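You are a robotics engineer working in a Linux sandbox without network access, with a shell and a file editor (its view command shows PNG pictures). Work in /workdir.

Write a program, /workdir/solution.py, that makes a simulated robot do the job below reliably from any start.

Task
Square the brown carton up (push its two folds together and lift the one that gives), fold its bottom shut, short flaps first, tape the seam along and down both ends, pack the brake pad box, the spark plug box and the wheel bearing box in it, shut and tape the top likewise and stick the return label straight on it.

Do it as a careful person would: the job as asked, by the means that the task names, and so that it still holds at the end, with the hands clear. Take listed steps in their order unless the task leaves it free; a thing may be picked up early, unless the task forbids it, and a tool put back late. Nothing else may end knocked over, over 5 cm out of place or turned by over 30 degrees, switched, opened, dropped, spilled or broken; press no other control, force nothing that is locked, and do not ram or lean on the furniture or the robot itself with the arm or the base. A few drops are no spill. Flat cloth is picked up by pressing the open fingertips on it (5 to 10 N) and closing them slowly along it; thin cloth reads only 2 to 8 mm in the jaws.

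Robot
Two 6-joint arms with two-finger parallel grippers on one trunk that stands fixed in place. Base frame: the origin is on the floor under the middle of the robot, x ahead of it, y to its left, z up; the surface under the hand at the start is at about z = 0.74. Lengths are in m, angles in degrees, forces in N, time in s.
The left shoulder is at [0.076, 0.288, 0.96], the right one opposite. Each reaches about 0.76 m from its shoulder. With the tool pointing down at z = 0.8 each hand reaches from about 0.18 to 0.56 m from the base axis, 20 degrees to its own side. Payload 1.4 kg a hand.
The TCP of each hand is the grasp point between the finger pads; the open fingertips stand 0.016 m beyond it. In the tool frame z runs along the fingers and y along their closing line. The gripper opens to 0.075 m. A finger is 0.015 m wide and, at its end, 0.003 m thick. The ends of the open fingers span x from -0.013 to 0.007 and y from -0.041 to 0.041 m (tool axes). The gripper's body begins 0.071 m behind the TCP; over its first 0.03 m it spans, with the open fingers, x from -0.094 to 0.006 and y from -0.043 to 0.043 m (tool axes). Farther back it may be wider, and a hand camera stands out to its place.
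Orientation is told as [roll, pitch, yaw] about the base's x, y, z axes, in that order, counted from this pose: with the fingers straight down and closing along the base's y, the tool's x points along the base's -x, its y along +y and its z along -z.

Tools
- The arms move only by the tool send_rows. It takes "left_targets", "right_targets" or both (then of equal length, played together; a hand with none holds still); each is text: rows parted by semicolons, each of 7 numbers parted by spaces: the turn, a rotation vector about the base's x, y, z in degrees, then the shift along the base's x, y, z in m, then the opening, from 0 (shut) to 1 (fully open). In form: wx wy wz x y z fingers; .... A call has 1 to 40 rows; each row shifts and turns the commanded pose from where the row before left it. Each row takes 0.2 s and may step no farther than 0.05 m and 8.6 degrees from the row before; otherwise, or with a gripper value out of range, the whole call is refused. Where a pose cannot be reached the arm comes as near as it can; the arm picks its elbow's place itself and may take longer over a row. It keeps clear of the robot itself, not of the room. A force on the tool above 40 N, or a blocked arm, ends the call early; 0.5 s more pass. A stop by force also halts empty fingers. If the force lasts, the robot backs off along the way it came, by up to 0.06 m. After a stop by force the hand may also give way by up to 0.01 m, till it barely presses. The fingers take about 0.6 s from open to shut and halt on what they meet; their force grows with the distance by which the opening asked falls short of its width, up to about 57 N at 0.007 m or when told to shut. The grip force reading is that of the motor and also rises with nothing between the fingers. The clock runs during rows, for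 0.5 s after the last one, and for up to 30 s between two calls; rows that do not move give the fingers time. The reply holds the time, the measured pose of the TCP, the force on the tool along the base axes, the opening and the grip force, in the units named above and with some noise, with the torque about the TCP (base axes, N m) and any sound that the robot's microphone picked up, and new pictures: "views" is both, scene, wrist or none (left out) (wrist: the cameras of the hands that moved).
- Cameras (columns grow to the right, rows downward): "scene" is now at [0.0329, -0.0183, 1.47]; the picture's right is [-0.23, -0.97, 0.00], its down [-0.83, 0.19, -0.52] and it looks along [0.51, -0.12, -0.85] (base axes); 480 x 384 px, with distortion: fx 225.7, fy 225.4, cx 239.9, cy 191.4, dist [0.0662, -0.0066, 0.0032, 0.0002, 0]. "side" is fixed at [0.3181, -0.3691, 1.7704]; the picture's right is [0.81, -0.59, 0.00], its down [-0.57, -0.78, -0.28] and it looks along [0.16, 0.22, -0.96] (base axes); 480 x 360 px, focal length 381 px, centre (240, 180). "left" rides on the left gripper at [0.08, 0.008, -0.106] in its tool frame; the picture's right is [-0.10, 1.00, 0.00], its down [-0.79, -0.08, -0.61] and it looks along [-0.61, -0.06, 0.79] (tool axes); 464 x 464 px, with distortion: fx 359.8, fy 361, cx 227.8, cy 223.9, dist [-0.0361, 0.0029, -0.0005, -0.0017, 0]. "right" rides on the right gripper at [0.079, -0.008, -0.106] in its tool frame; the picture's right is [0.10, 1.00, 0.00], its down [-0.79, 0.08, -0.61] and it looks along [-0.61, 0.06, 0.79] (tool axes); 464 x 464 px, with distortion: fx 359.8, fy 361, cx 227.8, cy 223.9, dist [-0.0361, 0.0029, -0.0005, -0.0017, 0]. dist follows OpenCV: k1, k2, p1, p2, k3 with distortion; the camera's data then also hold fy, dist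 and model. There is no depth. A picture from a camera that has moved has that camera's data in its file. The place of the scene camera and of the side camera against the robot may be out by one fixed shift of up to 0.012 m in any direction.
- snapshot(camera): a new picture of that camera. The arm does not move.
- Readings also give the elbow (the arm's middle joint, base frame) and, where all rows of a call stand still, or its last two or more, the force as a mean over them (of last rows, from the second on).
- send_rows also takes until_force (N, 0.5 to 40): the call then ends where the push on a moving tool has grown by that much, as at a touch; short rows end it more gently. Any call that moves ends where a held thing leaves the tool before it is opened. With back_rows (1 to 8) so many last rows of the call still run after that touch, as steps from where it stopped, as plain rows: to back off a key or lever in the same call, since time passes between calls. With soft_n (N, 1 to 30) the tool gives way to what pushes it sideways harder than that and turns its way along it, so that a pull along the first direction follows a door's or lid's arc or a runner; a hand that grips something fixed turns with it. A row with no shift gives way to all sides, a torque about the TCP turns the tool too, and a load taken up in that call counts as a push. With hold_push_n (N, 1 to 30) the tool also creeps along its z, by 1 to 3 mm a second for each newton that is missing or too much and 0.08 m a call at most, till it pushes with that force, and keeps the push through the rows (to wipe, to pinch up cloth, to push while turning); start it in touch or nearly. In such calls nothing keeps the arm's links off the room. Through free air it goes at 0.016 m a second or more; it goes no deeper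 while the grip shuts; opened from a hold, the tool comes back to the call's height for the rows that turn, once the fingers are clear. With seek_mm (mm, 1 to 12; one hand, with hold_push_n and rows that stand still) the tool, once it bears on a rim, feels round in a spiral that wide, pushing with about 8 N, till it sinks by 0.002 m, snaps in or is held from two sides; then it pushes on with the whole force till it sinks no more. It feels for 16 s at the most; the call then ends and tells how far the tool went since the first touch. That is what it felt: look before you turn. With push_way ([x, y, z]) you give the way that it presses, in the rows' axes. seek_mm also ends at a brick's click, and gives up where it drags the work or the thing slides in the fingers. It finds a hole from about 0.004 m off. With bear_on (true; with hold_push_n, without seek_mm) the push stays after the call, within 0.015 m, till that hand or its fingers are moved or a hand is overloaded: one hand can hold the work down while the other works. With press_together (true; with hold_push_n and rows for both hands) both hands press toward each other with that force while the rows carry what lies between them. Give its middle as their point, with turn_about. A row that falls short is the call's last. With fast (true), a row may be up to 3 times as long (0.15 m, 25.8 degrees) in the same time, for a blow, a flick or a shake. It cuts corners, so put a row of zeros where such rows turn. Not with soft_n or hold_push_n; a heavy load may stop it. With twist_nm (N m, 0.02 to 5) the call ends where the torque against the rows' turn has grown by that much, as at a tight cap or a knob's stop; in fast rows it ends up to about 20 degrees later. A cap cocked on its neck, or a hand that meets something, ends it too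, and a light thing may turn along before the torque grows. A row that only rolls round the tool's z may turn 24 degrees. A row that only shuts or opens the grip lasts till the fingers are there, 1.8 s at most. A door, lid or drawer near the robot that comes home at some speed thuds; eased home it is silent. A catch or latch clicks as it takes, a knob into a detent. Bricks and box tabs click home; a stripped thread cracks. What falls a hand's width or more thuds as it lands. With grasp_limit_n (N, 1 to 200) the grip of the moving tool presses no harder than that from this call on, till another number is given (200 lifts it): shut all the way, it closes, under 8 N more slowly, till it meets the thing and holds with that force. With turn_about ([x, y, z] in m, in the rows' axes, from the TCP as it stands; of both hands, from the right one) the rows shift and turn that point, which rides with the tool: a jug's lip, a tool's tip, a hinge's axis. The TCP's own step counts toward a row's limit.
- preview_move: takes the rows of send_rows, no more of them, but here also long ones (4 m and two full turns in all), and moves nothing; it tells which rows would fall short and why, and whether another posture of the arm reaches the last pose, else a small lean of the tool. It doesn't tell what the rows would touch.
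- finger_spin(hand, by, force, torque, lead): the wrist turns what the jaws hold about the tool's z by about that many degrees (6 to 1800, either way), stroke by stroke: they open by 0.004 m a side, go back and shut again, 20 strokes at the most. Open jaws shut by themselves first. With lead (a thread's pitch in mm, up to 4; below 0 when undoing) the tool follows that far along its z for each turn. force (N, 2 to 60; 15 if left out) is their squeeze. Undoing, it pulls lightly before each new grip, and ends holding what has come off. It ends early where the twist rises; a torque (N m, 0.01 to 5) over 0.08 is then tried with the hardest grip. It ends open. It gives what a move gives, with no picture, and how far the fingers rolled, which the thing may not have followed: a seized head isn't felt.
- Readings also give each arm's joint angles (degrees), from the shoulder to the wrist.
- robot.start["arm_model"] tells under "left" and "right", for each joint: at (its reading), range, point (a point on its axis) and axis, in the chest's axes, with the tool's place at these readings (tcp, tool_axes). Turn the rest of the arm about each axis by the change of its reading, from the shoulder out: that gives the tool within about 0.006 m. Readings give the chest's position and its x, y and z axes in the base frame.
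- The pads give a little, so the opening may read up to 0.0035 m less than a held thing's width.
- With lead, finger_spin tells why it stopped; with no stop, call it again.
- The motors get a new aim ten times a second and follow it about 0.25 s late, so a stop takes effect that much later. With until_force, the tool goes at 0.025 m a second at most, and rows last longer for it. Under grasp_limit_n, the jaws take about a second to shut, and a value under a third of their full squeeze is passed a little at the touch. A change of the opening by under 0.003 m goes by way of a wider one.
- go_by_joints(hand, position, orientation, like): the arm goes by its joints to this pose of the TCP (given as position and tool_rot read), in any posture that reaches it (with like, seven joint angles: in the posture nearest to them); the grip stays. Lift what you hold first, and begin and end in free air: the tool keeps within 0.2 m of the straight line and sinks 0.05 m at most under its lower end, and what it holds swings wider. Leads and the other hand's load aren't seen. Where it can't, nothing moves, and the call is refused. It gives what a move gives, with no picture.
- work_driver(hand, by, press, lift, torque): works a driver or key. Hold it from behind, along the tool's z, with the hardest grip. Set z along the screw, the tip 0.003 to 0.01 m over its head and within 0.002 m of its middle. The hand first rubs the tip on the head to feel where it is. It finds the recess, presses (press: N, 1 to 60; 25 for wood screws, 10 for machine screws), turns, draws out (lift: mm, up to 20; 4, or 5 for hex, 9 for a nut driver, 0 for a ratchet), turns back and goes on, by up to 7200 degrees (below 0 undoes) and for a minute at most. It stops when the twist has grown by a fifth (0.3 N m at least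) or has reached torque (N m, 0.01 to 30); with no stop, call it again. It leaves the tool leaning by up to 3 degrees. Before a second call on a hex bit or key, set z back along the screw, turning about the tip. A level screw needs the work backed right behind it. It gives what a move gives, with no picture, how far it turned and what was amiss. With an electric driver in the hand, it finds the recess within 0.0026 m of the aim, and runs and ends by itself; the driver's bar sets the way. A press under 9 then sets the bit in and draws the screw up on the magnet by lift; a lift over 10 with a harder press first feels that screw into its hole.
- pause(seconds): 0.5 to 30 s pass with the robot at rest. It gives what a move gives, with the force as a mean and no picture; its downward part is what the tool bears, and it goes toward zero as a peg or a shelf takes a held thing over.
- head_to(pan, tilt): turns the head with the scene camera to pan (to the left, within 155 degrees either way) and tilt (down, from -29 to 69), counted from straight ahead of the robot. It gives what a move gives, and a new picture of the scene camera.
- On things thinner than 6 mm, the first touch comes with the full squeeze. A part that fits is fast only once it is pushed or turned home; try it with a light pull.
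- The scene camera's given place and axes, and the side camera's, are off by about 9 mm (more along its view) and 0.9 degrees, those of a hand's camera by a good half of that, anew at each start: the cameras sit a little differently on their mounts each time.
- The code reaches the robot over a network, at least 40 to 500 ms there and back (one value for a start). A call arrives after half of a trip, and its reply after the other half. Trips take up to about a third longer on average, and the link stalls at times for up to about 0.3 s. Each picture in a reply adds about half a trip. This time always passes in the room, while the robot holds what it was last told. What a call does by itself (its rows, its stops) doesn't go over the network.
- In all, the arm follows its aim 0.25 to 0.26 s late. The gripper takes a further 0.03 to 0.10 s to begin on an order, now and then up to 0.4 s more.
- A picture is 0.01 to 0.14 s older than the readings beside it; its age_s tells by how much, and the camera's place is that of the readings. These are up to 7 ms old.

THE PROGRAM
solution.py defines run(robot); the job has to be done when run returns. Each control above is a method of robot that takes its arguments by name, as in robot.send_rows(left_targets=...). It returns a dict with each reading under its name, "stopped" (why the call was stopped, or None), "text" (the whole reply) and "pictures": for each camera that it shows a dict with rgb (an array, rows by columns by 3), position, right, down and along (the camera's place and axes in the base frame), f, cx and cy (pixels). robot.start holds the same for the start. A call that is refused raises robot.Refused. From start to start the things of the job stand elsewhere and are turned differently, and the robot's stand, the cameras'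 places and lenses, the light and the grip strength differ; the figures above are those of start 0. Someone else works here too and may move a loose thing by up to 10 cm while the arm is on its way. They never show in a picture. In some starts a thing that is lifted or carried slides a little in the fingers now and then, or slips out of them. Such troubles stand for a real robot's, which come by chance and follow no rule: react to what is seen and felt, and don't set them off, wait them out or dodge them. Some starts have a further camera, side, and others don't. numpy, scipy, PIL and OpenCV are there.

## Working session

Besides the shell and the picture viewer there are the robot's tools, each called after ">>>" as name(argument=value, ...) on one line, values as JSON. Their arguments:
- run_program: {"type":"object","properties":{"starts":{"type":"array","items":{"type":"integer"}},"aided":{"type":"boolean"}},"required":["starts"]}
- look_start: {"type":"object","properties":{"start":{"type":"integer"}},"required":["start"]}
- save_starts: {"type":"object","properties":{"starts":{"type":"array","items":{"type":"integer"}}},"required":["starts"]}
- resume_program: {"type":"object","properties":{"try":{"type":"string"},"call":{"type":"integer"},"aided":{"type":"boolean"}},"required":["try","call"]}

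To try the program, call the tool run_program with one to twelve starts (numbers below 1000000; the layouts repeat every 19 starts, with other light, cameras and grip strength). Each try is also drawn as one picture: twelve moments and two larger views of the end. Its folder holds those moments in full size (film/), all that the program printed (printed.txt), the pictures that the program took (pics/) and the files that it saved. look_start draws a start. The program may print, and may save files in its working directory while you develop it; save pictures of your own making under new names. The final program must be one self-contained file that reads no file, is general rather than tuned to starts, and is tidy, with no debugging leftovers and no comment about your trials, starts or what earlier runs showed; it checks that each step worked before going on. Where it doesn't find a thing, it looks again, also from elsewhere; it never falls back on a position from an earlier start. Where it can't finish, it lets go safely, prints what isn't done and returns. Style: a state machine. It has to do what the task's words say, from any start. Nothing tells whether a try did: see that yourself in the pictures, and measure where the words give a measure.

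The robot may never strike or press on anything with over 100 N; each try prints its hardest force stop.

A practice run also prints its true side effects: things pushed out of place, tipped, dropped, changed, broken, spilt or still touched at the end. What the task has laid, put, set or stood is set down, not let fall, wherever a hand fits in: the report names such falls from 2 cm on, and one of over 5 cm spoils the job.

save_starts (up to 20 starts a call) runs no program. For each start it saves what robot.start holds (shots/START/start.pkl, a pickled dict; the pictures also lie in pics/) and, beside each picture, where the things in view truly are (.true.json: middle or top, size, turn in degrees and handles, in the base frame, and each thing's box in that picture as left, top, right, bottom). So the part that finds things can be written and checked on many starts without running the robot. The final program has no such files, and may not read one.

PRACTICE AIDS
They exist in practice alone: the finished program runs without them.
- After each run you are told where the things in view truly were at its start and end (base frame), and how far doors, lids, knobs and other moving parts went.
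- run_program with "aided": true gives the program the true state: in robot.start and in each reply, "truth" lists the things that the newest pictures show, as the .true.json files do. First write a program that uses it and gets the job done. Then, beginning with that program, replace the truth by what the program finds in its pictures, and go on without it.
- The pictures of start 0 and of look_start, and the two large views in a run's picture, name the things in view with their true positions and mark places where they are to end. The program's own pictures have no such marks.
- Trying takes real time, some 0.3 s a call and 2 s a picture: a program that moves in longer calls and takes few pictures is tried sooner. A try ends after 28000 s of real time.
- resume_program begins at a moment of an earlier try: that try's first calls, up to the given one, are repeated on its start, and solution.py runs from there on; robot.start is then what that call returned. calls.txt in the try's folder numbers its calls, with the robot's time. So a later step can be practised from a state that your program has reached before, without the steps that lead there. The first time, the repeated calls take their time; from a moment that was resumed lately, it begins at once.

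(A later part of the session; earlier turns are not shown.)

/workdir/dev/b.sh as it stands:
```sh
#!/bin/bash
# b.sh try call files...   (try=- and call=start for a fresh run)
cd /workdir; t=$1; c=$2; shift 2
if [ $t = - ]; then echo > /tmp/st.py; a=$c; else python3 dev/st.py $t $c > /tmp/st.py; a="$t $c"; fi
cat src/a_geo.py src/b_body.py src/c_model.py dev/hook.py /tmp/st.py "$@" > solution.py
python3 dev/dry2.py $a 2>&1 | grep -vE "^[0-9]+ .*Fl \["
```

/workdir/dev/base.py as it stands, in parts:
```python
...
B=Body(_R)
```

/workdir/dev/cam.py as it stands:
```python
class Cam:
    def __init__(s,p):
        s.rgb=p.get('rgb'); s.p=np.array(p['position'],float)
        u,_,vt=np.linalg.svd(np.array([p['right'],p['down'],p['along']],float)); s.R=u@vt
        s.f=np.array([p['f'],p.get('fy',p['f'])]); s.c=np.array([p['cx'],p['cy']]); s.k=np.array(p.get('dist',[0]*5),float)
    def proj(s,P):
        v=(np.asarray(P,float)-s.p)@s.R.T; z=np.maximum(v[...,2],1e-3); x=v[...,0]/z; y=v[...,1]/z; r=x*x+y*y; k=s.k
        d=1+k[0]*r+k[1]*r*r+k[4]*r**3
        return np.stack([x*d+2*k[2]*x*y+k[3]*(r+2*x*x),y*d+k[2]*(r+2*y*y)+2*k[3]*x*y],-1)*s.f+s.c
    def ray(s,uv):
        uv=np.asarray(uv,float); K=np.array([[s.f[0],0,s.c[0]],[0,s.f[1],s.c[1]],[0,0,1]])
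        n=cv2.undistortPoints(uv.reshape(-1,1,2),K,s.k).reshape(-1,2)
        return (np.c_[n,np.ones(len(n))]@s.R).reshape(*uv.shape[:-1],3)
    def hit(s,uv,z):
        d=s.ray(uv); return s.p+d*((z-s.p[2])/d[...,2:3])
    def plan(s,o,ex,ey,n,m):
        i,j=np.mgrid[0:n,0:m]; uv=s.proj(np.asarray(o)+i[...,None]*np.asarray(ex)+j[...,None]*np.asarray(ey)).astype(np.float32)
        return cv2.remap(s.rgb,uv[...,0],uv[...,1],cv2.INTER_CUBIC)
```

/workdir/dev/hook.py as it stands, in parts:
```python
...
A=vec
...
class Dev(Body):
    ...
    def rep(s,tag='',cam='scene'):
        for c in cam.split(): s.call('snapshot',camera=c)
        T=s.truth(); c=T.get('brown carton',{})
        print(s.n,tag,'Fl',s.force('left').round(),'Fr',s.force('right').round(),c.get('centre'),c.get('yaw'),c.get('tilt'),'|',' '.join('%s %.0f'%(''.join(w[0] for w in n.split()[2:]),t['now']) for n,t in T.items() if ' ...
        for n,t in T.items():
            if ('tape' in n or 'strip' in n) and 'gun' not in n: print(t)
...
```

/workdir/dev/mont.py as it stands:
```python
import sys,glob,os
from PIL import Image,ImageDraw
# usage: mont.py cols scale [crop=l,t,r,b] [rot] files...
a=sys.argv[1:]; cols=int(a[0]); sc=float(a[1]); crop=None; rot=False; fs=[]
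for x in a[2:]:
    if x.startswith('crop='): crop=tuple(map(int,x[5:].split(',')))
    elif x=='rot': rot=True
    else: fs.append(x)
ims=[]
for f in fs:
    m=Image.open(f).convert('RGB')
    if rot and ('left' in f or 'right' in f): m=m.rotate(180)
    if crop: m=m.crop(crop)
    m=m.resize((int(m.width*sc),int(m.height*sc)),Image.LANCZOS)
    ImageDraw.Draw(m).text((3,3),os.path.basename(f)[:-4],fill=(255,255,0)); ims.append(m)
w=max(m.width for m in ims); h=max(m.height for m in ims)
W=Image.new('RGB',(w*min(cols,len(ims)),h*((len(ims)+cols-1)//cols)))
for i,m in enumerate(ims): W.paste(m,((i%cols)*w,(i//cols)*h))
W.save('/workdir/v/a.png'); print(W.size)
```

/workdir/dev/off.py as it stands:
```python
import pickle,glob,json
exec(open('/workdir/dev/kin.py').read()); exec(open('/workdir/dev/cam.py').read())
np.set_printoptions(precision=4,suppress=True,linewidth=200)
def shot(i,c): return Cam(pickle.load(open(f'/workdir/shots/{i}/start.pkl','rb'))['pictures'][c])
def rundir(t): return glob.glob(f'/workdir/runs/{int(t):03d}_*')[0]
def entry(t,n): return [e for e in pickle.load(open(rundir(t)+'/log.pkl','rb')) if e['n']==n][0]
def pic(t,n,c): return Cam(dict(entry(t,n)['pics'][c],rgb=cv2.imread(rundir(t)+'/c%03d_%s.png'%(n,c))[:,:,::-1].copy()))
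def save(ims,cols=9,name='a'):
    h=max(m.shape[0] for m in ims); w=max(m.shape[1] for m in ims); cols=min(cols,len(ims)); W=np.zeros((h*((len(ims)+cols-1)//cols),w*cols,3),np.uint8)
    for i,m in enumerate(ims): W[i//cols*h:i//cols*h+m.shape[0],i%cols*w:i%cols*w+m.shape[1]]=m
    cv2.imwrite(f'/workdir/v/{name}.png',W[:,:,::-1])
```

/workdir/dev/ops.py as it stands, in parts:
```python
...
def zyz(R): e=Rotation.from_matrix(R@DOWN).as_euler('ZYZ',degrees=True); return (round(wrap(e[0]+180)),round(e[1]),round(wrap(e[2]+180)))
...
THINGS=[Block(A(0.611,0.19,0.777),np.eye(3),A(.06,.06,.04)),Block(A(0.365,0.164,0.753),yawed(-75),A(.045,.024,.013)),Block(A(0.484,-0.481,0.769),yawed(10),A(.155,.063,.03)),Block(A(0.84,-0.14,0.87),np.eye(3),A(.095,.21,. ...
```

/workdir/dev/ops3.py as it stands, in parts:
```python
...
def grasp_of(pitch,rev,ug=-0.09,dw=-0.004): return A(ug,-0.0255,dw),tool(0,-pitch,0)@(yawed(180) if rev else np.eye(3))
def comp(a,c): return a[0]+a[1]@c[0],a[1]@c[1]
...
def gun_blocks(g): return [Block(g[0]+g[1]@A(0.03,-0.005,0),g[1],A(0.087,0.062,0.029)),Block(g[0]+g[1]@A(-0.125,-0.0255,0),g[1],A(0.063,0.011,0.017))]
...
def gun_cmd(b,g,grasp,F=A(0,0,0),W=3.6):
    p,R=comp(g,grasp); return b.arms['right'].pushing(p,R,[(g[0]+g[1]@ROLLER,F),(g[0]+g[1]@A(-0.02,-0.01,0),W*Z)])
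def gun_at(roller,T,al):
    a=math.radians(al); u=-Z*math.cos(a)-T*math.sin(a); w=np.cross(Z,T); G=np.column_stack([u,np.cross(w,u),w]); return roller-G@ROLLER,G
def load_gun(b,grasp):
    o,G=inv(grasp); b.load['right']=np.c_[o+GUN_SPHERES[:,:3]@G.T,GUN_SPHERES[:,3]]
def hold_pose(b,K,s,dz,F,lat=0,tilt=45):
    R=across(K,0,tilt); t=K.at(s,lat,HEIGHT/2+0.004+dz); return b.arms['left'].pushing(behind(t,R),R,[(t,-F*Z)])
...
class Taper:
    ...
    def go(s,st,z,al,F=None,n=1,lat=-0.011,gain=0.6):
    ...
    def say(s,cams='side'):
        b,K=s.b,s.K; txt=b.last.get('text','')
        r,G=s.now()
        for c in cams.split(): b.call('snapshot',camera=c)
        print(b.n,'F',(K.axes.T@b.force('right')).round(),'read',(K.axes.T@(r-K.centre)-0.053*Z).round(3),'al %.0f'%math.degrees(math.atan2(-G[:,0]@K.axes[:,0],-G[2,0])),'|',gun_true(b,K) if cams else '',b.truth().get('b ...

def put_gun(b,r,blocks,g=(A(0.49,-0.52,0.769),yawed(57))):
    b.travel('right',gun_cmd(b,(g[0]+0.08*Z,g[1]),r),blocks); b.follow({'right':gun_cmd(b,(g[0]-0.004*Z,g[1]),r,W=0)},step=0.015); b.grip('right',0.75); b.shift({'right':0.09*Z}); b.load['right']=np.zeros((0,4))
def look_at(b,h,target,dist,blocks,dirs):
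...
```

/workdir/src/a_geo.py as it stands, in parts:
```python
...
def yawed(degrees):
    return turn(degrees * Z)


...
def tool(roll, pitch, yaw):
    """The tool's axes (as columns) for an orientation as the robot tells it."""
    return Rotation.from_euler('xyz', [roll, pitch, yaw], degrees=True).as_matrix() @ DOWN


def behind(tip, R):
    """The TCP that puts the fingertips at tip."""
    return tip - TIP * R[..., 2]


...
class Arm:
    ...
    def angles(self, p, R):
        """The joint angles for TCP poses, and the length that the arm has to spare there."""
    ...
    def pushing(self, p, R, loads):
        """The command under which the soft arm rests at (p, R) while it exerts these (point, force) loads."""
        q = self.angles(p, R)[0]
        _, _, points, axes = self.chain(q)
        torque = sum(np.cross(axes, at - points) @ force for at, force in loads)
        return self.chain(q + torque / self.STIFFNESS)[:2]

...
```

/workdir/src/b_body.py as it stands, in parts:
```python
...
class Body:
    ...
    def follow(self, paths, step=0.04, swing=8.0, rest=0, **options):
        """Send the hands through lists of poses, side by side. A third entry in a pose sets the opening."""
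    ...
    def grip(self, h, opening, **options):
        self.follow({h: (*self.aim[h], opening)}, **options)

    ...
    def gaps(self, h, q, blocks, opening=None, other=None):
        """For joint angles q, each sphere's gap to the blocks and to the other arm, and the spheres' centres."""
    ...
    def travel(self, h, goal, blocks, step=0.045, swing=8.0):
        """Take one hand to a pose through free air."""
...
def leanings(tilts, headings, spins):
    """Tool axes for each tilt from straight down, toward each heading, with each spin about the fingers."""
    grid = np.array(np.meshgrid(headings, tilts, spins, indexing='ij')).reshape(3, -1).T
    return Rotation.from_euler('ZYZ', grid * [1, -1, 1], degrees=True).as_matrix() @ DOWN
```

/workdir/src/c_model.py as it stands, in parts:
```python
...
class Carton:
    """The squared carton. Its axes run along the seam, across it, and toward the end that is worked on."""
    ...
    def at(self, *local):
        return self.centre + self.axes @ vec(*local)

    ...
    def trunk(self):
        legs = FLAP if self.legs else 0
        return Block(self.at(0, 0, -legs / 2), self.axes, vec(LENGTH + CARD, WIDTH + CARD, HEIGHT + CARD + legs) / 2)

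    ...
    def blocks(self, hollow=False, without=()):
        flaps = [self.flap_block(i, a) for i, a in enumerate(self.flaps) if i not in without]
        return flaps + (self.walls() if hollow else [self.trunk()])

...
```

```bash
cd /workdir && python3 - <<'E'
exec(open('dev/off.py').read())
ims=[cv2.resize(pic(37,n,'side').rgb[80:200,250:370],None,fx=3,fy=3,interpolation=cv2.INTER_CUBIC) for n in (194,198,200,206)]
ims+=[pic(37,n,'left').rgb[::-1,::-1][20:380,50:410] for n in (201,207)]
save(ims,3)
E
```

```text
(no output)
```

View /workdir/v/a.png

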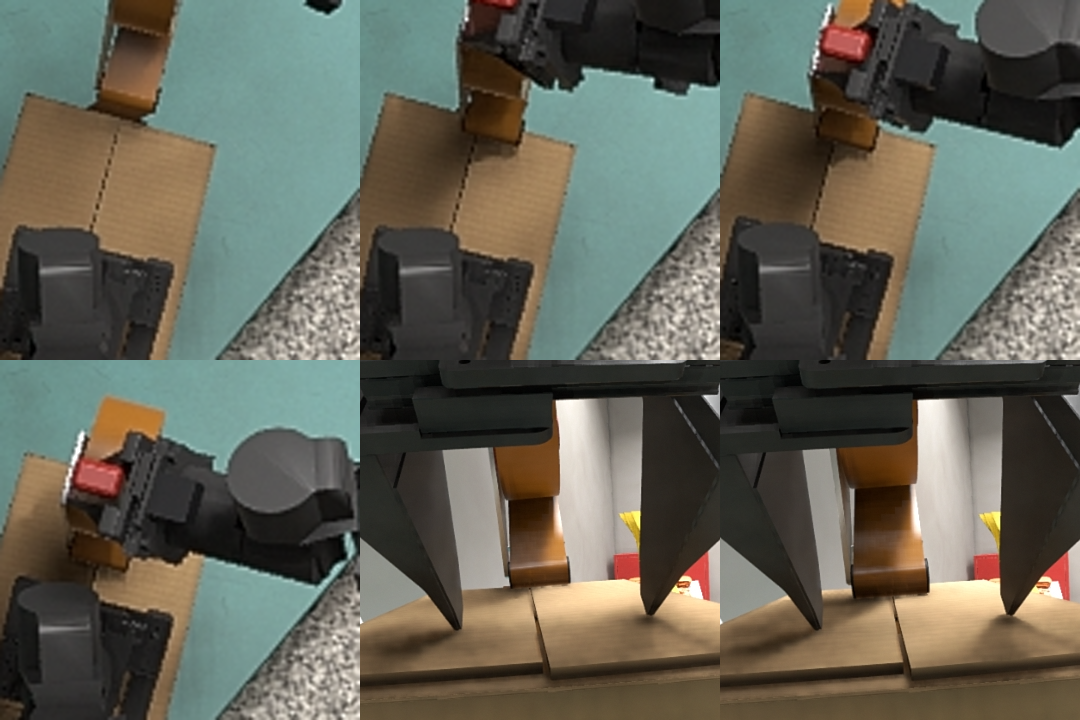

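```bash
cd /workdir && cat dev/base.py; cat > /tmp/s1.py <<'E'
exec(open('dev/base.py').read()); exec(open('dev/ops3.py').read())
r=grasp_of(20,True); load_gun(B,r)
for legs,cz in((True,0.876),(False,0.7925)):
  for c,hd in(((0.4075,-0.12),115),((0.42,-0.17),115),((0.42,-0.2),105),((0.42,-0.15),100),((0.42,-0.2),125),((0.42,-0.2),90)):
    K=Carton(A(*c,cz),yawed(hd),(90,)*4,legs); T=K.axes[:,0]
    first=[comp(gun_at(K.at(s,0,0.053+z),T,al),r) for s,z,al in((-0.17,-0.05,-20),(-0.134,-0.05,-20),(-0.134,0.02,-10),(-0.1,0.012,20),(0,0.012,25))]
    way=[comp(gun_at(K.at(s,0,0.053+z),T,al),r) for s,z,al in((0,0.012,25),(0.06,0.012,35),(0.11,0.012,45),(0.14,0.02,55),(0.137,-0.02,62),(0.134,-0.055,62),(0.145,-0.055,25))]
    room=[B.arms['right'].room(*w) for w in first+way]
    fix=[B.gaps('right',B.arms['right'].angles(*w)[0],[],0.3,False)[0].min() for w in way]
    R=leanings(range(20,71,10),range(-150,31,15),range(-90,91,45)); best=[]
    for s in(0.0,0.05,0.09):
        tip=K.at(s,-0.068,0.053); p=behind(tip,R); ok=np.nonzero(B.arms['left'].room(p,R)>6)[0]; q=B.arms['left'].angles(p[ok],R[ok])[0]
        g=np.full(len(ok),1.)
        B.opening['right']=0.3
        for w in way: g=np.minimum(g,B.gaps('left',q,[],0,w)[0].min(1))
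        own=B.gaps('left',q,[K.trunk()],0,False)[0]; g[own[:,4:].min(1)<0.001]=-1
        j=np.argmax(g); best.append((s,round(g[j],3),zyz(R[ok[j]])))
    print(legs,c,hd,'room',np.round(room).astype(int),'fix %.3f'%min(fix),best)
E
python3 /tmp/s1.py
```

```text
exec(open('/workdir/src/a_geo.py').read()); exec(open('/workdir/src/b_body.py').read()); exec(open('/workdir/src/c_model.py').read()); exec(open('/workdir/dev/hook.py').read())
class _R:
    start=pickle.load(open('/workdir/shots/14/start.pkl','rb'))
B=Body(_R)Traceback (most recent call last):
  File "/tmp/s1.py", line 17, in <module>
    j=np.argmax(g); best.append((s,round(g[j],3),zyz(R[ok[j]])))
                                                 ^^^
NameError: name 'zyz' is not defined
```

```bash
cd /workdir && sed -i "1s/.*/exec(open('dev\/base.py').read()); exec(open('dev\/ops.py').read()); exec(open('dev\/ops3.py').read())/" /tmp/s1.py && python3 /tmp/s1.py
```

```text
True (0.4075, -0.12) 115 room [29 32 41 62 49 49 30 18 11  7  8 30] fix 0.032 [(0.0, np.float64(-0.051), (-60, 60, 90)), (0.05, np.float64(-0.037), (-90, 60, 0)), (0.09, np.float64(-0.031), (-90, 60, 90))]
True (0.42, -0.17) 115 room [24 27 34 62 59 59 36 22 13 10 10 34] fix 0.043 [(0.0, np.float64(-0.05), (-75, 60, 0)), (0.05, np.float64(-0.034), (-90, 60, 90)), (0.09, np.float64(-0.028), (-90, 60, 90))]
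True (0.42, -0.2) 105 room [26 29 38 60 50 50 30 18 10  7  7 29] fix 0.068 [(0.0, np.float64(-0.062), (-75, 60, 90)), (0.05, np.float64(-0.057), (-105, 50, -45)), (0.09, np.float64(-0.048), (-75, 60, 90))]
True (0.42, -0.15) 100 room [35 39 50 61 38 38 23 13  6  3  4 23] fix 0.054 [(0.0, np.float64(-0.063), (-45, 60, -45)), (0.05, np.float64(-0.06), (-15, 60, -45)), (0.09, np.float64(-0.06), (0, 60, -45))]
True (0.42, -0.2) 125 room [17 18 24 53 55 55 50 29 18 14 14 44] fix 0.018 [(0.0, np.float64(0.002), (-90, 60, 90)), (0.05, np.float64(0.017), (-90, 60, 45)), (0.09, np.float64(0.031), (-90, 60, 45))]
True (0.42, -0.2) 90 room [34 39 51 57 33 33 19 10  5  2  2 20] fix 0.083 [(0.0, np.float64(-0.054), (-15, 60, -90)), (0.05, np.float64(-0.051), (0, 60, -90)), (0.09, np.float64(-0.064), (-30, 40, -90))]
False (0.4075, -0.12) 115 room [29 32 41 43 46 46 30 18 11  7  8 30] fix 0.000 [(0.0, np.float64(-0.041), (-105, 60, -45)), (0.05, np.float64(-0.027), (-90, 60, 90)), (0.09, np.float64(-0.023), (-105, 60, 90))]
False (0.42, -0.17) 115 room [24 27 34 43 41 41 36 22 13 10 10 34] fix 0.013 [(0.0, np.float64(-0.035), (-75, 60, 45)), (0.05, np.float64(-0.01), (-90, 60, 45)), (0.09, np.float64(0.003), (-90, 50, 45))]
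False (0.42, -0.2) 105 room [26 29 38 40 42 42 30 18 10  7  7 29] fix 0.029 [(0.0, np.float64(-0.068), (-75, 60, 90)), (0.05, np.float64(-0.051), (-90, 60, 90)), (0.09, np.float64(-0.045), (-105, 60, 0))]
False (0.42, -0.15) 100 room [35 39 49 43 38 38 23 13  6  3  4 23] fix 0.037 [(0.0, np.float64(-0.071), (-75, 60, 90)), (0.05, np.float64(-0.064), (-90, 50, 90)), (0.09, np.float64(-0.053), (-60, 60, 90))]
False (0.42, -0.2) 125 room [17 18 24 45 36 36 33 29 18 14 14 29] fix -0.014 [(0.0, np.float64(0.008), (-90, 60, 0)), (0.05, np.float64(0.033), (-90, 60, 45)), (0.09, np.float64(0.035), (-105, 60, 45))]
False (0.42, -0.2) 90 room [34 34 45 40 33 33 19 10  5  2  2 20] fix 0.037 [(0.0, np.float64(-0.062), (-60, 60, -90)), (0.05, np.float64(-0.066), (-60, 40, -90)), (0.09, np.float64(-0.057), (-75, 60, 45))]
```

```bash
cd /workdir && cat > dev/y4.py <<'E'
def exp(b):
    K=Carton(A(0.4075,-0.12,0.876),yawed(115),(90,90,90,90)); r=grasp_of(20,True); T=K.axes[:,0]; t=Taper(b,K,r); load_gun(b,r)
    arm=b.arms['right']; t.lag=arm.angles(*b.aim['right'])[0]-arm.angles(*gun_cmd(b,gun_at(K.at(-0.045,-0.011,0.065),T,25),r,-7*Z))[0]
    for s in(-0.03,-0.015): t.go(s,0.012,25,-7*Z); t.say('')
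    b.follow({'left':hold_pose(b,K,0.09,0.03,0)},step=0.02); b.rep('let go','left')
    b.travel('left',(A(0.40,0.38,1.05),tool(0,-30,10)),THINGS+K.blocks()); b.rep('away','side')
    for s,al in((0.01,28),(0.035,32),(0.06,36),(0.085,42),(0.105,48)): t.go(s,0.012,al,-6*Z); t.say('')
    t.say()
    for s,z,al in((0.115,0.014,52),(0.128,0.016,56),(0.138,0.008,60),(0.138,-0.008,60),(0.136,-0.025,60),(0.134,-0.04,60),(0.132,-0.055,60)): t.go(s,z,al,lat=-0.006); t.say()
    t.say('scene')
    for al in(50,40,30,20,10): t.go(0.134,-0.055,al,lat=-0.006); t.say()
    t.go(0.17,-0.04,20,n=2); t.say('side scene')
E
dev/b.sh 037 207 dev/ops.py dev/ops2.py dev/ops3.py dev/y4.py | grep -v "read"
```

```text
(no output)
```

>>> resume_program(try="037_start14", call=207, aided=true)

```text
start 14: the program ran to its end; ended at 325 s after 41 calls; force stops 0; side effects: rt gun is still touched; picture: runs/038_start14/film.png
truly, at the start (base frame, m): brown carton middle [0.46, -0.06, 0.742], turned -90.0 degrees; brake pad box middle [0.321, 0.267, 0.757], turned -93.0 degrees; brown carton inside top [0.415, -0.06, 0.828], turned -90.0 degrees; spark plug box middle [0.365, 0.119, 0.753], turned -65.0 degrees; wheel bearing box middle [0.545, 0.323, 0.752], turned 61.0 degrees; return label middle [0.585, 0.19, 0.815], turned -90.0 degrees; brown carton front bottom flap middle [0.366, -0.06, 0.742], turned to 0.0 degrees (shut 90.0, open 0.0); brown carton left bottom flap middle [0.37, -0.025, 0.749], turned to 0.0 degrees (shut 90.0, open 0.0); brown carton back bottom flap middle [0.366, -0.23, 0.752], turned to 0.0 degrees (shut 90.0, open 0.0); brown carton left wall middle [0.46, -0.025, 0.749], turned to 2.0 degrees (shut 90.0, open 0.0); brown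 carton back wall middle [0.46, -0.23, 0.752], turned to 178.0 degrees (shut 90.0, open 0.0); brown carton left top flap middle [0.55, -0.025, 0.749], turned to 0.0 degrees (shut 90.0, open 0.0); brown carton front top flap middle [0.554, -0.06, 0.742], turned to 0.0 degrees (shut 90.0, open 0.0); label feeder middle [0.611, 0.19, 0.777], turned -90.0 degrees; brown carton back top flap middle [0.554, -0.23, 0.752], turned to 0.0 degrees (shut 90.0, open 0.0)
truly, at the end (base frame, m): brown carton middle [0.344, -0.191, 0.876], turned -64.0 degrees; brake pad box middle [0.313, 0.295, 0.757], turned -92.0 degrees; brown carton inside top [0.421, -0.153, 0.921], turned -64.0 degrees; spark plug box middle [0.365, 0.164, 0.753], turned -75.0 degrees; wheel bearing box middle [0.545, 0.323, 0.752], turned 61.0 degrees; return label middle [0.585, 0.19, 0.815], turned -90.0 degrees; red tape gun middle [0.339, 0.033, 1.037], turned -71.0 degrees; brown carton left bottom flap middle [0.387, -0.086, 0.92], turned to 94.3 degrees (shut 90.0, open 0.0); brown carton left wall middle [0.369, -0.046, 0.876], turned to 87.7 degrees (shut 90.0, open 0.0); brown carton back bottom flap middle [0.463, -0.139, 0.927], turned to 90.4 degrees (shut 90.0, open 0.0); brown carton front bottom flap middle [0.382, -0.172, 0.927], turned to 90.2 degrees (shut 90.0, open 0.0); brown carton left top flap middle [0.369, -0.046, 0.787], turned to -0.5 degrees (shut 90.0, open 0.0); brown carton back wall middle [0.502, -0.12, 0.876], turned to 92.3 degrees (shut 90.0, open 0.0); brown carton right bottom flap middle [0.459, -0.226, 0.918], turned to 97.2 degrees (shut 90.0, open 0.0); label feeder middle [0.611, 0.19, 0.777], turned -90.0 degrees; brown carton right wall middle [0.477,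 -0.265, 0.876], turned to 87.7 degrees (shut 90.0, open 0.0)
truly, parts that move: brown carton front bottom flap turns from 90 (shut) to 0 (open) degrees: 0 at the start, 0 to 90.3 on the way, 90.2 at the end; brown carton left bottom flap turns from 90 (shut) to 0 (open) degrees: 0 at the start, 0 to 94.4 on the way, 94.3 at the end; brown carton back bottom flap turns from 90 (shut) to 0 (open) degrees: 0 at the start, 0 to 90.5 on the way, 90.4 at the end; brown carton left wall turns from 90 (shut) to 0 (open) degrees: 2 at the start, 2 to 87.7 on the way, 87.7 at the end; brown carton back wall turns from 90 (shut) to 0 (open) degrees: 178 at the start, 92.3 to 178 on the way, 92.3 at the end; brown carton left top flap turns from 90 (shut) to 0 (open) degrees: 0 at the start, -0.5 to 0 on the way, -0.5 at the end; brown carton front top flap turns from 90 (shut) to 0 (open) degrees: 0 at the start, -0.8 to 0.5 on the way, -0.2 at the end; brown carton back top flap turns from 90 (shut) to 0 (open) degrees: 0 at the start, 0 to 0 on the way, 0 at the end
[-2.  1. -1.] read [-0.013 -0.013  0.011] al 25 |  
211 let go Fl [ 1. -2. -0.] Fr [-0. -1.  0.] [0.329, -0.154, 0.876] -65.0 90 | lbf 94 lw 88 fbf 90 bbf 90 rbf 97 rw 88
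213 away Fl [-1. -0. -0.] Fr [-0. -3. -0.] [0.329, -0.154, 0.876] -65.0 90 | bbf 90 fbf 90 lbf 94 rbf 97 lw 88 rw 88
   >> 214 : rip
214 F [-1.  2. -0.] read [ 0.014 -0.01   0.011] al 27 |  
   >> 215 : rip
215 F [-0.  1.  0.] read [ 0.036 -0.008  0.011] al 32 |  
   >> 216 : rip
216 F [-2.  2. -0.] read [ 0.06  -0.009  0.011] al 36 |  
   >> 217 : rip
217 F [-2.  1.  0.] read [ 0.085 -0.01   0.011] al 42 |  
   >> 218 : rip
218 F [-3.  1.  1.] read [ 0.105 -0.011  0.011] al 48 |  
219 F [-3.  1.  1.] read [ 0.105 -0.011  0.011] al 48 | al 48 roller s 0.1044 lat -0.0022 z 0.0124 [0.329, -0.154, 0.876]
221 F [-2.  1. -5.] read [ 0.125 -0.009  0.01 ] al 50 | al 49 roller s 0.1280 lat -0.0003 z 0.0084 [0.329, -0.154, 0.876]
223 F [-2.  2. -6.] read [ 0.136 -0.008  0.01 ] al 54 | al 55 roller s 0.1359 lat 0.0012 z 0.0117 [0.329, -0.154, 0.876]
225 F [-2.  2. -4.] read [ 0.139 -0.007  0.008] al 60 | al 59 roller s 0.1416 lat 0.0005 z 0.0085 [0.329, -0.154, 0.876]
227 F [-0. -1. -3.] read [ 0.143 -0.01   0.002] al 59 | al 58 roller s 0.1462 lat 0.0004 z 0.0001 [0.329, -0.154, 0.876]
229 F [ 0. -1. -4.] read [ 0.135 -0.005 -0.018] al 60 | al 60 roller s 0.1383 lat 0.0040 z -0.0187 [0.329, -0.154, 0.876]
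231 F [ 0.  1. -3.] read [ 0.133 -0.004 -0.035] al 60 | al 59 roller s 0.1356 lat 0.0044 z -0.0375 [0.329, -0.154, 0.876]
233 F [ 2.  0. -3.] read [ 0.131 -0.004 -0.054] al 60 | al 60 roller s 0.1333 lat 0.0054 z -0.0553 [0.329, -0.154, 0.876]
234 F [ 2.  0. -3.] read [ 0.131 -0.004 -0.054] al 60 | al 60 roller s 0.1333 lat 0.0054 z -0.0553 [0.329, -0.154, 0.876]
236 F [ 2. -2. -5.] read [ 0.137 -0.008 -0.064] al 51 | al 52 roller s 0.1376 lat 0.0008 z -0.0667 [0.329, -0.154, 0.876]
238 F [ 3. -2. -4.] read [ 0.133 -0.008 -0.058] al 41 | al 41 roller s 0.1367 lat 0.0021 z -0.0606 [0.329, -0.154, 0.876]
240 F [ 2. -1. -3.] read [ 0.136 -0.008 -0.056] al 30 | al 30 roller s 0.1382 lat 0.0015 z -0.0565 [0.33, -0.158, 0.876]
242 F [ 2. -2. -2.] read [ 0.134 -0.008 -0.053] al 20 | al 19 roller s 0.1371 lat 0.0026 z -0.0549 [0.335, -0.171, 0.876]
244 F [ 1. -1. -3.] read [ 0.131 -0.006 -0.054] al 10 | al 9 roller s 0.1363 lat 0.0055 z -0.0545 [0.344, -0.191, 0.876]
   >> 245 : snap
248 F [-2.  2. -5.] read [ 0.169 -0.007 -0.043] al 19 | al 19 roller s 0.1695 lat 0.0027 z -0.0419 [0.344, -0.191, 0.876]
```

```bash
cd /workdir && python3 - <<'E'
exec(open('dev/off.py').read())
ims=[cv2.resize(pic(38,n,'side').rgb[90:290,200:400],None,fx=2.3,fy=2.3,interpolation=cv2.INTER_CUBIC) for n in (213,244,247)]
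ims+=[cv2.resize(pic(38,n,'scene').rgb[60:260,40:240],None,fx=2.3,fy=2.3,interpolation=cv2.INTER_CUBIC) for n in (234,248)]
save(ims,3)
E
```

```text
(no output)
```

View /workdir/v/a.png

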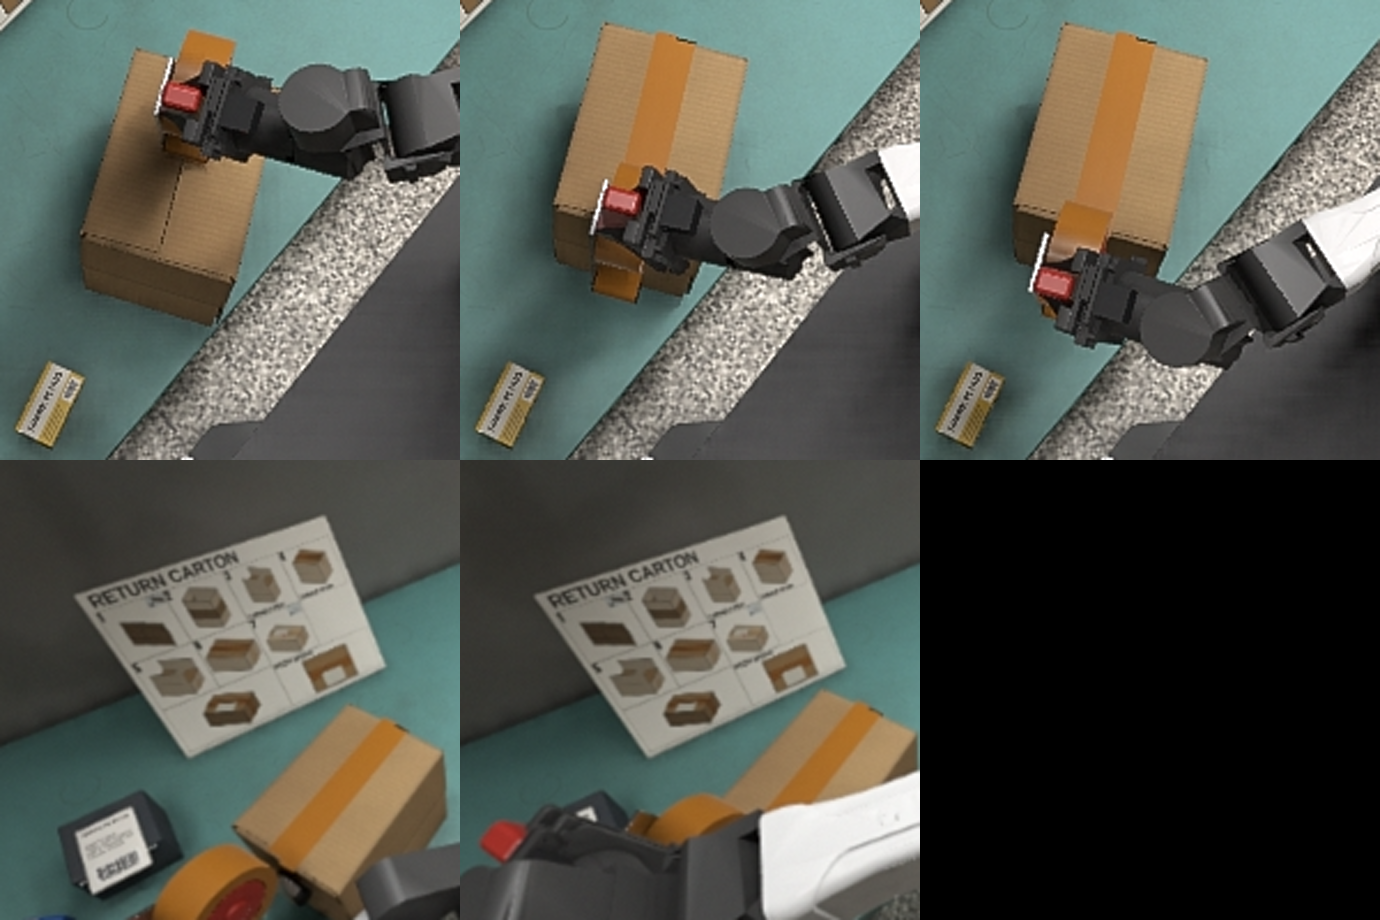

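```bash
cd /workdir && cat > dev/y4.py <<'E'
def exp(b):
    K=Carton(A(0.422,-0.156,0.876),yawed(116),(90,90,90,90)); r=grasp_of(20,True); T=K.axes[:,0]; load_gun(b,r); bl=THINGS[:2]+THINGS[3:]+[K.trunk()]
    put_gun(b,r,bl); bl+=gun_blocks((A(0.49,-0.52,0.769),yawed(57)))
    N=K.axes[:,1]
    look_at(b,'right',K.at(-0.12,0,0.02),0.22,bl,[T-0.5*Z-k*N for k in(0.3,0.6,1,1.5)])
    b.travel('right',(A(0.2,-0.5,1.05),tool(0,-20,-50)),bl)
    look_at(b,'left',K.at(0.12,0,0.02),0.22,bl,[-T-0.5*Z-k*N for k in(0,0.3,0.6)]); b.rep('','scene')
E
dev/b.sh 038 248 dev/ops.py dev/ops2.py dev/ops3.py dev/y4.py | grep -v "read"
```

```text
249 right [ 0.464 -0.601  0.861] BAD 3 (-4.1, 28, array([-48.,  76.,   3., 106.,  22., -74.]))
252 right [ 0.462 -0.609  0.851] BAD 2 (-9.3, 2, array([-48.,  78.,   0., 107.,  19., -74.]))
look 1.0
253 right [ 0.468 -0.344  0.929] BAD 3 (-3.3, 0, array([-47.,  76.,   4., 105.,  20., -68.]))
look 1.0
```

```bash
cd /workdir && sed -i 's/A(0.49,-0.52,0.769)/A(0.49,-0.46,0.769)/' dev/y4.py dev/ops3.py && dev/b.sh 038 248 dev/ops.py dev/ops2.py dev/ops3.py dev/y4.py | grep -v "read"
```

```text
look 1.0
look 1.0
```

>>> resume_program(try="038_start14", call=248, aided=true)

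```text
start 14: the program ran to its end; ended at 352 s after 10 calls; force stops 0; side effects: none; picture: runs/039_start14/film.png
truly, at the start (base frame, m): brown carton middle [0.46, -0.06, 0.742], turned -90.0 degrees; brake pad box middle [0.321, 0.267, 0.757], turned -93.0 degrees; brown carton inside top [0.415, -0.06, 0.828], turned -90.0 degrees; spark plug box middle [0.365, 0.119, 0.753], turned -65.0 degrees; wheel bearing box middle [0.545, 0.323, 0.752], turned 61.0 degrees; return label middle [0.585, 0.19, 0.815], turned -90.0 degrees; brown carton front bottom flap middle [0.366, -0.06, 0.742], turned to 0.0 degrees (shut 90.0, open 0.0); brown carton left bottom flap middle [0.37, -0.025, 0.749], turned to 0.0 degrees (shut 90.0, open 0.0); brown carton back bottom flap middle [0.366, -0.23, 0.752], turned to 0.0 degrees (shut 90.0, open 0.0); brown carton left wall middle [0.46, -0.025, 0.749], turned to 2.0 degrees (shut 90.0, open 0.0); brown carton back wall middle [0.46, -0.23, 0.752], turned to 178.0 degrees (shut 90.0, open 0.0); brown carton left top flap middle [0.55, -0.025, 0.749], turned to 0.0 degrees (shut 90.0, open 0.0); brown carton front top flap middle [0.554, -0.06, 0.742], turned to 0.0 degrees (shut 90.0, open 0.0); label feeder middle [0.611, 0.19, 0.777], turned -90.0 degrees; brown carton back top flap middle [0.554, -0.23, 0.752], turned to 0.0 degrees (shut 90.0, open 0.0)
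truly, at the end (base frame, m): brown carton middle [0.344, -0.191, 0.876], turned -64.0 degrees; brake pad box middle [0.313, 0.295, 0.757], turned -92.0 degrees; brown carton inside top [0.421, -0.153, 0.921], turned -64.0 degrees; spark plug box middle [0.365, 0.164, 0.753], turned -75.0 degrees; wheel bearing box middle [0.545, 0.323, 0.752], turned 61.0 degrees; return label middle [0.585, 0.19, 0.815], turned -90.0 degrees; brown carton left wall middle [0.369, -0.046, 0.876], turned to 87.7 degrees (shut 90.0, open 0.0); brown carton left bottom flap middle [0.387, -0.086, 0.92], turned to 94.3 degrees (shut 90.0, open 0.0); brown carton left top flap middle [0.369, -0.046, 0.787], turned to -0.5 degrees (shut 90.0, open 0.0); brown carton front bottom flap middle [0.382, -0.172, 0.927], turned to 90.2 degrees (shut 90.0, open 0.0); brown carton back bottom flap middle [0.463, -0.139, 0.927], turned to 90.4 degrees (shut 90.0, open 0.0); brown carton back wall middle [0.502, -0.12, 0.876], turned to 92.3 degrees (shut 90.0, open 0.0); brown carton front top flap middle [0.344, -0.191, 0.783], turned to -0.2 degrees (shut 90.0, open 0.0); brown carton back top flap middle [0.501, -0.12, 0.783], turned to 1.3 degrees (shut 90.0, open 0.0); brown carton right bottom flap middle [0.459, -0.226, 0.918], turned to 97.2 degrees (shut 90.0, open 0.0); label feeder middle [0.611, 0.19, 0.777], turned -90.0 degrees
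truly, parts that move: brown carton front bottom flap turns from 90 (shut) to 0 (open) degrees: 0 at the start, 0 to 90.3 on the way, 90.2 at the end; brown carton left bottom flap turns from 90 (shut) to 0 (open) degrees: 0 at the start, 0 to 94.4 on the way, 94.3 at the end; brown carton back bottom flap turns from 90 (shut) to 0 (open) degrees: 0 at the start, 0 to 90.4 on the way, 90.4 at the end; brown carton left wall turns from 90 (shut) to 0 (open) degrees: 2 at the start, 2 to 87.7 on the way, 87.7 at the end; brown carton back wall turns from 90 (shut) to 0 (open) degrees: 178 at the start, 92.3 to 178 on the way, 92.3 at the end; brown carton left top flap turns from 90 (shut) to 0 (open) degrees: 0 at the start, -0.5 to 0 on the way, -0.5 at the end; brown carton front top flap turns from 90 (shut) to 0 (open) degrees: 0 at the start, -0.7 to 0 on the way, -0.2 at the end; brown carton back top flap turns from 90 (shut) to 0 (open) degrees: 0 at the start, 0 to 1.3 on the way, 1.3 at the end
look 1.0
look 1.0
258  Fl [ 0. -1.  1.] Fr [ 1.  1. -1.] [0.344, -0.191, 0.876] -64.0 90 | lw 88 lbf 94 fbf 90 bbf 90 rbf 97 rw 88
```

```bash
cd /workdir && python3 dev/mont.py 3 1 runs/039*/c25*.png
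```

```text
(1440, 464)
```

View /workdir/v/a.png

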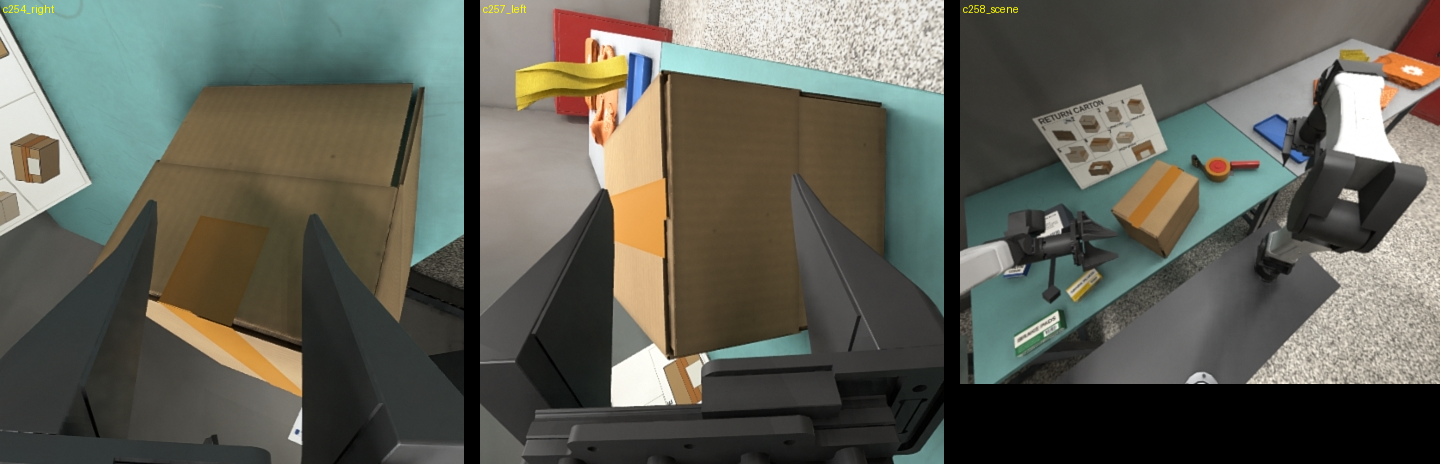

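```bash
cd /workdir; cat > /tmp/s1.py <<'E'
exec(open('dev/base.py').read()); exec(open('dev/ops.py').read()); exec(open('dev/ops3.py').read())
r=grasp_of(20,True); load_gun(B,r); B.opening['right']=0.3
R=leanings(range(20,76,9),range(-135,1,12),range(-90,91,45))
for legs,cz in((True,0.876),(False,0.7925)):
 for c in((0.4075,-0.12),(0.38,-0.2),(0.42,-0.2),(0.40,-0.28)):
  o=[]
  for hd in(105,115,125):
    K=Carton(A(*c,cz),yawed(hd),(90,)*4,legs); T=K.axes[:,0]
    first=[comp(gun_at(K.at(s,0,0.053+z),T,al),r) for s,z,al in((-0.17,-0.05,-15),(-0.134,0.02,-10))]
    way=[comp(gun_at(K.at(s,0,0.053+z),T,al),r) for s,z,al in((0.11,0.012,50),(0.14,0.0,50),(0.134,-0.05,50))]
    room=min(B.arms['right'].room(*w) for w in first+way)
    fix=min(B.gaps('right',B.arms['right'].angles(*w)[0],[],0.3,False)[0].min() for w in way); best=[]
    for s in(0.06,0.1):
        tip=K.at(s,-0.068,0.053); p=behind(tip,R); ok=np.nonzero(B.arms['left'].room(p,R)>6)[0]; q=B.arms['left'].angles(p[ok],R[ok])[0]
        g=np.full(len(ok),1.)
        for w in way: g=np.minimum(g,B.gaps('left',q,[],0,w)[0].min(1))
        own=B.gaps('left',q,[K.trunk()],0,False)[0]; g[own[:,4:].min(1)<0.001]=-1
        j=np.argmax(g); best.append((int(g[j]*1000),s,zyz(R[ok[j]])))
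    o.append('h%d room %d fix %d %s'%(hd,room,fix*1000,max(best)))
  print(int(legs),c,' | '.join(o))
E
python3 /tmp/s1.py
```

```text
1 (0.4075, -0.12) h105 room 8 fix 51 (-59, 0.1, (-99, 56, 45)) | h115 room 13 fix 41 (-22, 0.1, (-87, 56, 90)) | h125 room 17 fix 23 (15, 0.1, (-99, 65, 0))
1 (0.38, -0.2) h105 room 8 fix 58 (-27, 0.1, (-99, 56, 90)) | h115 room 11 fix 32 (10, 0.1, (-111, 65, 0)) | h125 room 14 fix 4 (40, 0.1, (-111, 56, 90))
1 (0.42, -0.2) h105 room 12 fix 77 (-34, 0.1, (-99, 56, 90)) | h115 room 16 fix 59 (3, 0.1, (-99, 56, 90)) | h125 room 19 fix 35 (38, 0.1, (-99, 56, 45))
1 (0.4, -0.28) h105 room 13 fix 82 (-11, 0.1, (-111, 65, 0)) | h115 room 16 fix 57 (26, 0.1, (-111, 65, 0)) | h125 room 13 fix 37 (44, 0.06, (-99, 56, 45))
0 (0.4075, -0.12) h105 room 8 fix 42 (-44, 0.1, (-39, 29, 90)) | h115 room 13 fix 14 (0, 0.1, (-99, 56, 90)) | h125 room 17 fix -1 (37, 0.1, (-99, 56, 45))
0 (0.38, -0.2) h105 room 8 fix 16 (-13, 0.1, (-111, 65, 0)) | h115 room 11 fix -2 (26, 0.1, (-111, 65, 0)) | h125 room 14 fix -2 (44, 0.06, (-99, 56, 45))
0 (0.42, -0.2) h105 room 12 fix 42 (-29, 0.1, (-99, 56, 90)) | h115 room 16 fix 26 (12, 0.1, (-111, 65, 0)) | h125 room 19 fix 6 (38, 0.1, (-99, 56, 45))
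0 (0.4, -0.28) h105 room 13 fix 35 (-16, 0.1, (-111, 65, 0)) | h115 room 16 fix 8 (26, 0.1, (-111, 65, 0)) | h125 room 13 fix -2 (44, 0.06, (-99, 56, 45))
```

```bash
cd /workdir && python3 - <<'E'
exec(open('dev/off.py').read())
ims=[]
for i in range(19):
    S=pickle.load(open(f'shots/{i}/start.pkl','rb'))['pictures']; c=shot(i,'side' if 'side' in S else 'scene'); px=0.004
    m=c.plan([0.85,0.42,0.74],[-px,0,0],[0,-px,0],185,300).copy()
    P=lambda p:(int((0.42-p[1])/px),int((0.85-p[0])/px))
    a=np.radians(122); T=np.array([np.cos(a),np.sin(a)]); N=np.array([-T[1],T[0]]); C=np.array([0.40,-0.22])
    cv2.polylines(m,[np.array([P(C+0.12*s*T+0.085*t*N) for s,t in((1,1),(1,-1),(-1,-1),(-1,1))])],True,(255,255,0),1)
    cv2.putText(m,str(i)+('' if 'side' in S else 'h'),(3,14),0,0.5,(255,255,0)); ims.append(m)
save(ims,5)
E
```

```text
(no output)
```

View /workdir/v/a.png

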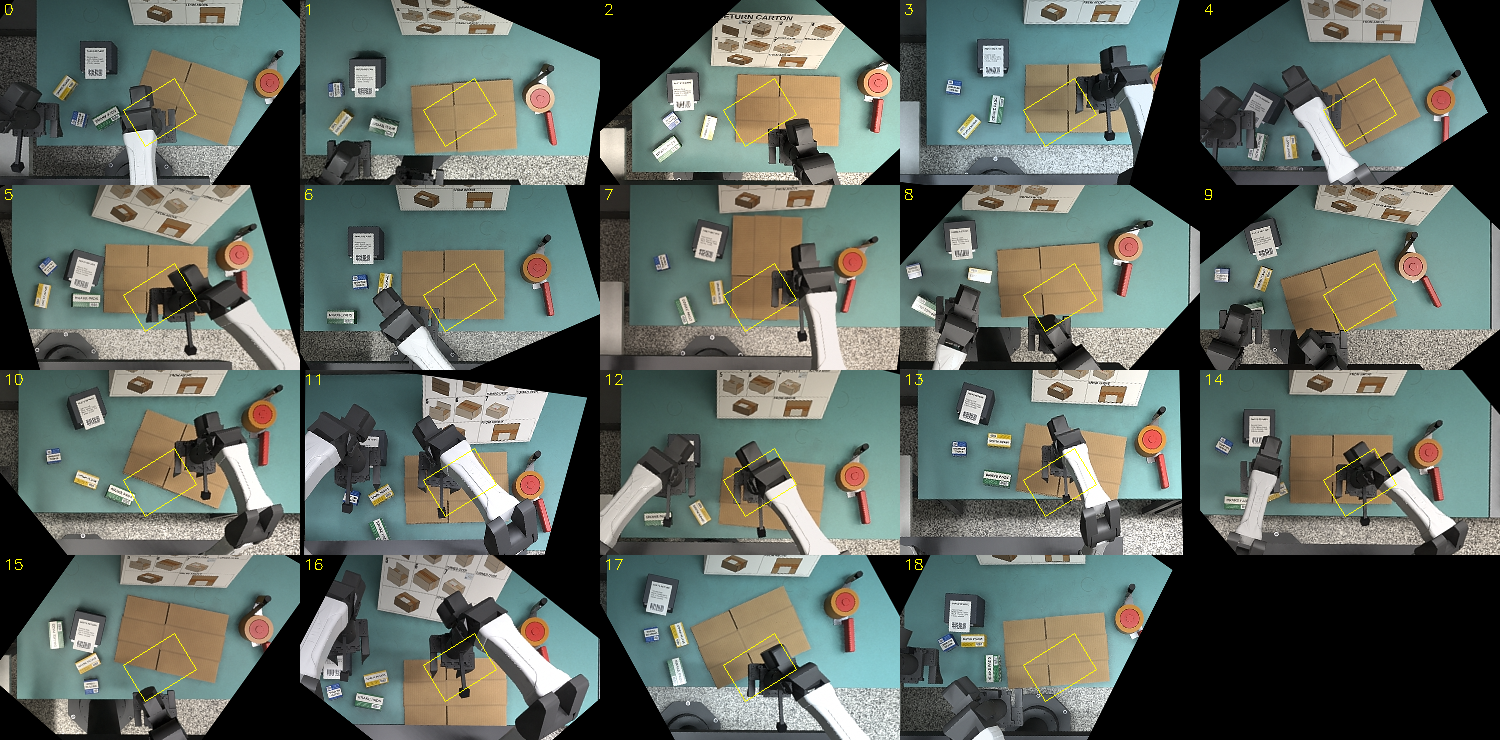

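```bash
cd /workdir && cat > dev/y4.py <<'E'
def corner_hold(b,K,way,s=0.1):
    R=leanings(range(20,76,9),range(-135,1,12),range(-90,91,45)); tip=K.at(s,-0.068,0.053); p=behind(tip,R); ok=np.nonzero(b.arms['left'].room(p,R)>6)[0]; q=b.arms['left'].angles(p[ok],R[ok])[0]
    g=np.full(len(ok),1.)
    for w in way: g=np.minimum(g,b.gaps('left',q,[],0,w)[0].min(1))
    own=b.gaps('left',q,[K.trunk()],0,False)[0]; g[own[:,4:].min(1)<0.001]=-1
    j=np.argmax(g); print('hold',g[j].round(3),zyz(R[ok[j]])); return tip,R[ok[j]]
def exp(b):
    K=Carton(A(0.4075,-0.12,0.876),yawed(115),(90,90,90,90)); r=grasp_of(20,True); T=K.axes[:,0]; t=Taper(b,K,r); load_gun(b,r)
    arm=b.arms['right']; t.lag=arm.angles(*b.aim['right'])[0]-arm.angles(*gun_cmd(b,gun_at(K.at(0.138,-0.006,0.045),T,60),r))[0]
    t.go(0.14,-0.012,62,n=2); t.say('')
    tip,R=corner_hold(b,K,[comp(gun_at(K.at(0.134,-0.011,0.053+z),T,62),r) for z in(-0.012,-0.05)])
    b.grip('left',0); b.travel('left',(behind(tip+0.025*Z,R),R),THINGS+[K.trunk()]); b.follow({'left':b.arms['left'].pushing(behind(tip,R),R,[(tip,-14*Z)])},step=0.015); b.rep('held','side')
    for z in(-0.015,-0.027,-0.04,-0.052): t.go(0.134,z,62,-5*T); t.say('')
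    t.say('side')
    for al in(52,42,34,26,18): t.go(0.134,-0.052,al,-4*T); t.say('')
    t.say('side')
    for s in(0.15,0.165,0.18,0.2): t.go(s,-0.052,20); t.say('')
    t.say('side scene')
E
dev/b.sh 038 227 dev/ops.py dev/ops2.py dev/ops3.py dev/y4.py | grep -v "read"
```

```text
hold -0.023 (-75, 65, 0)
```

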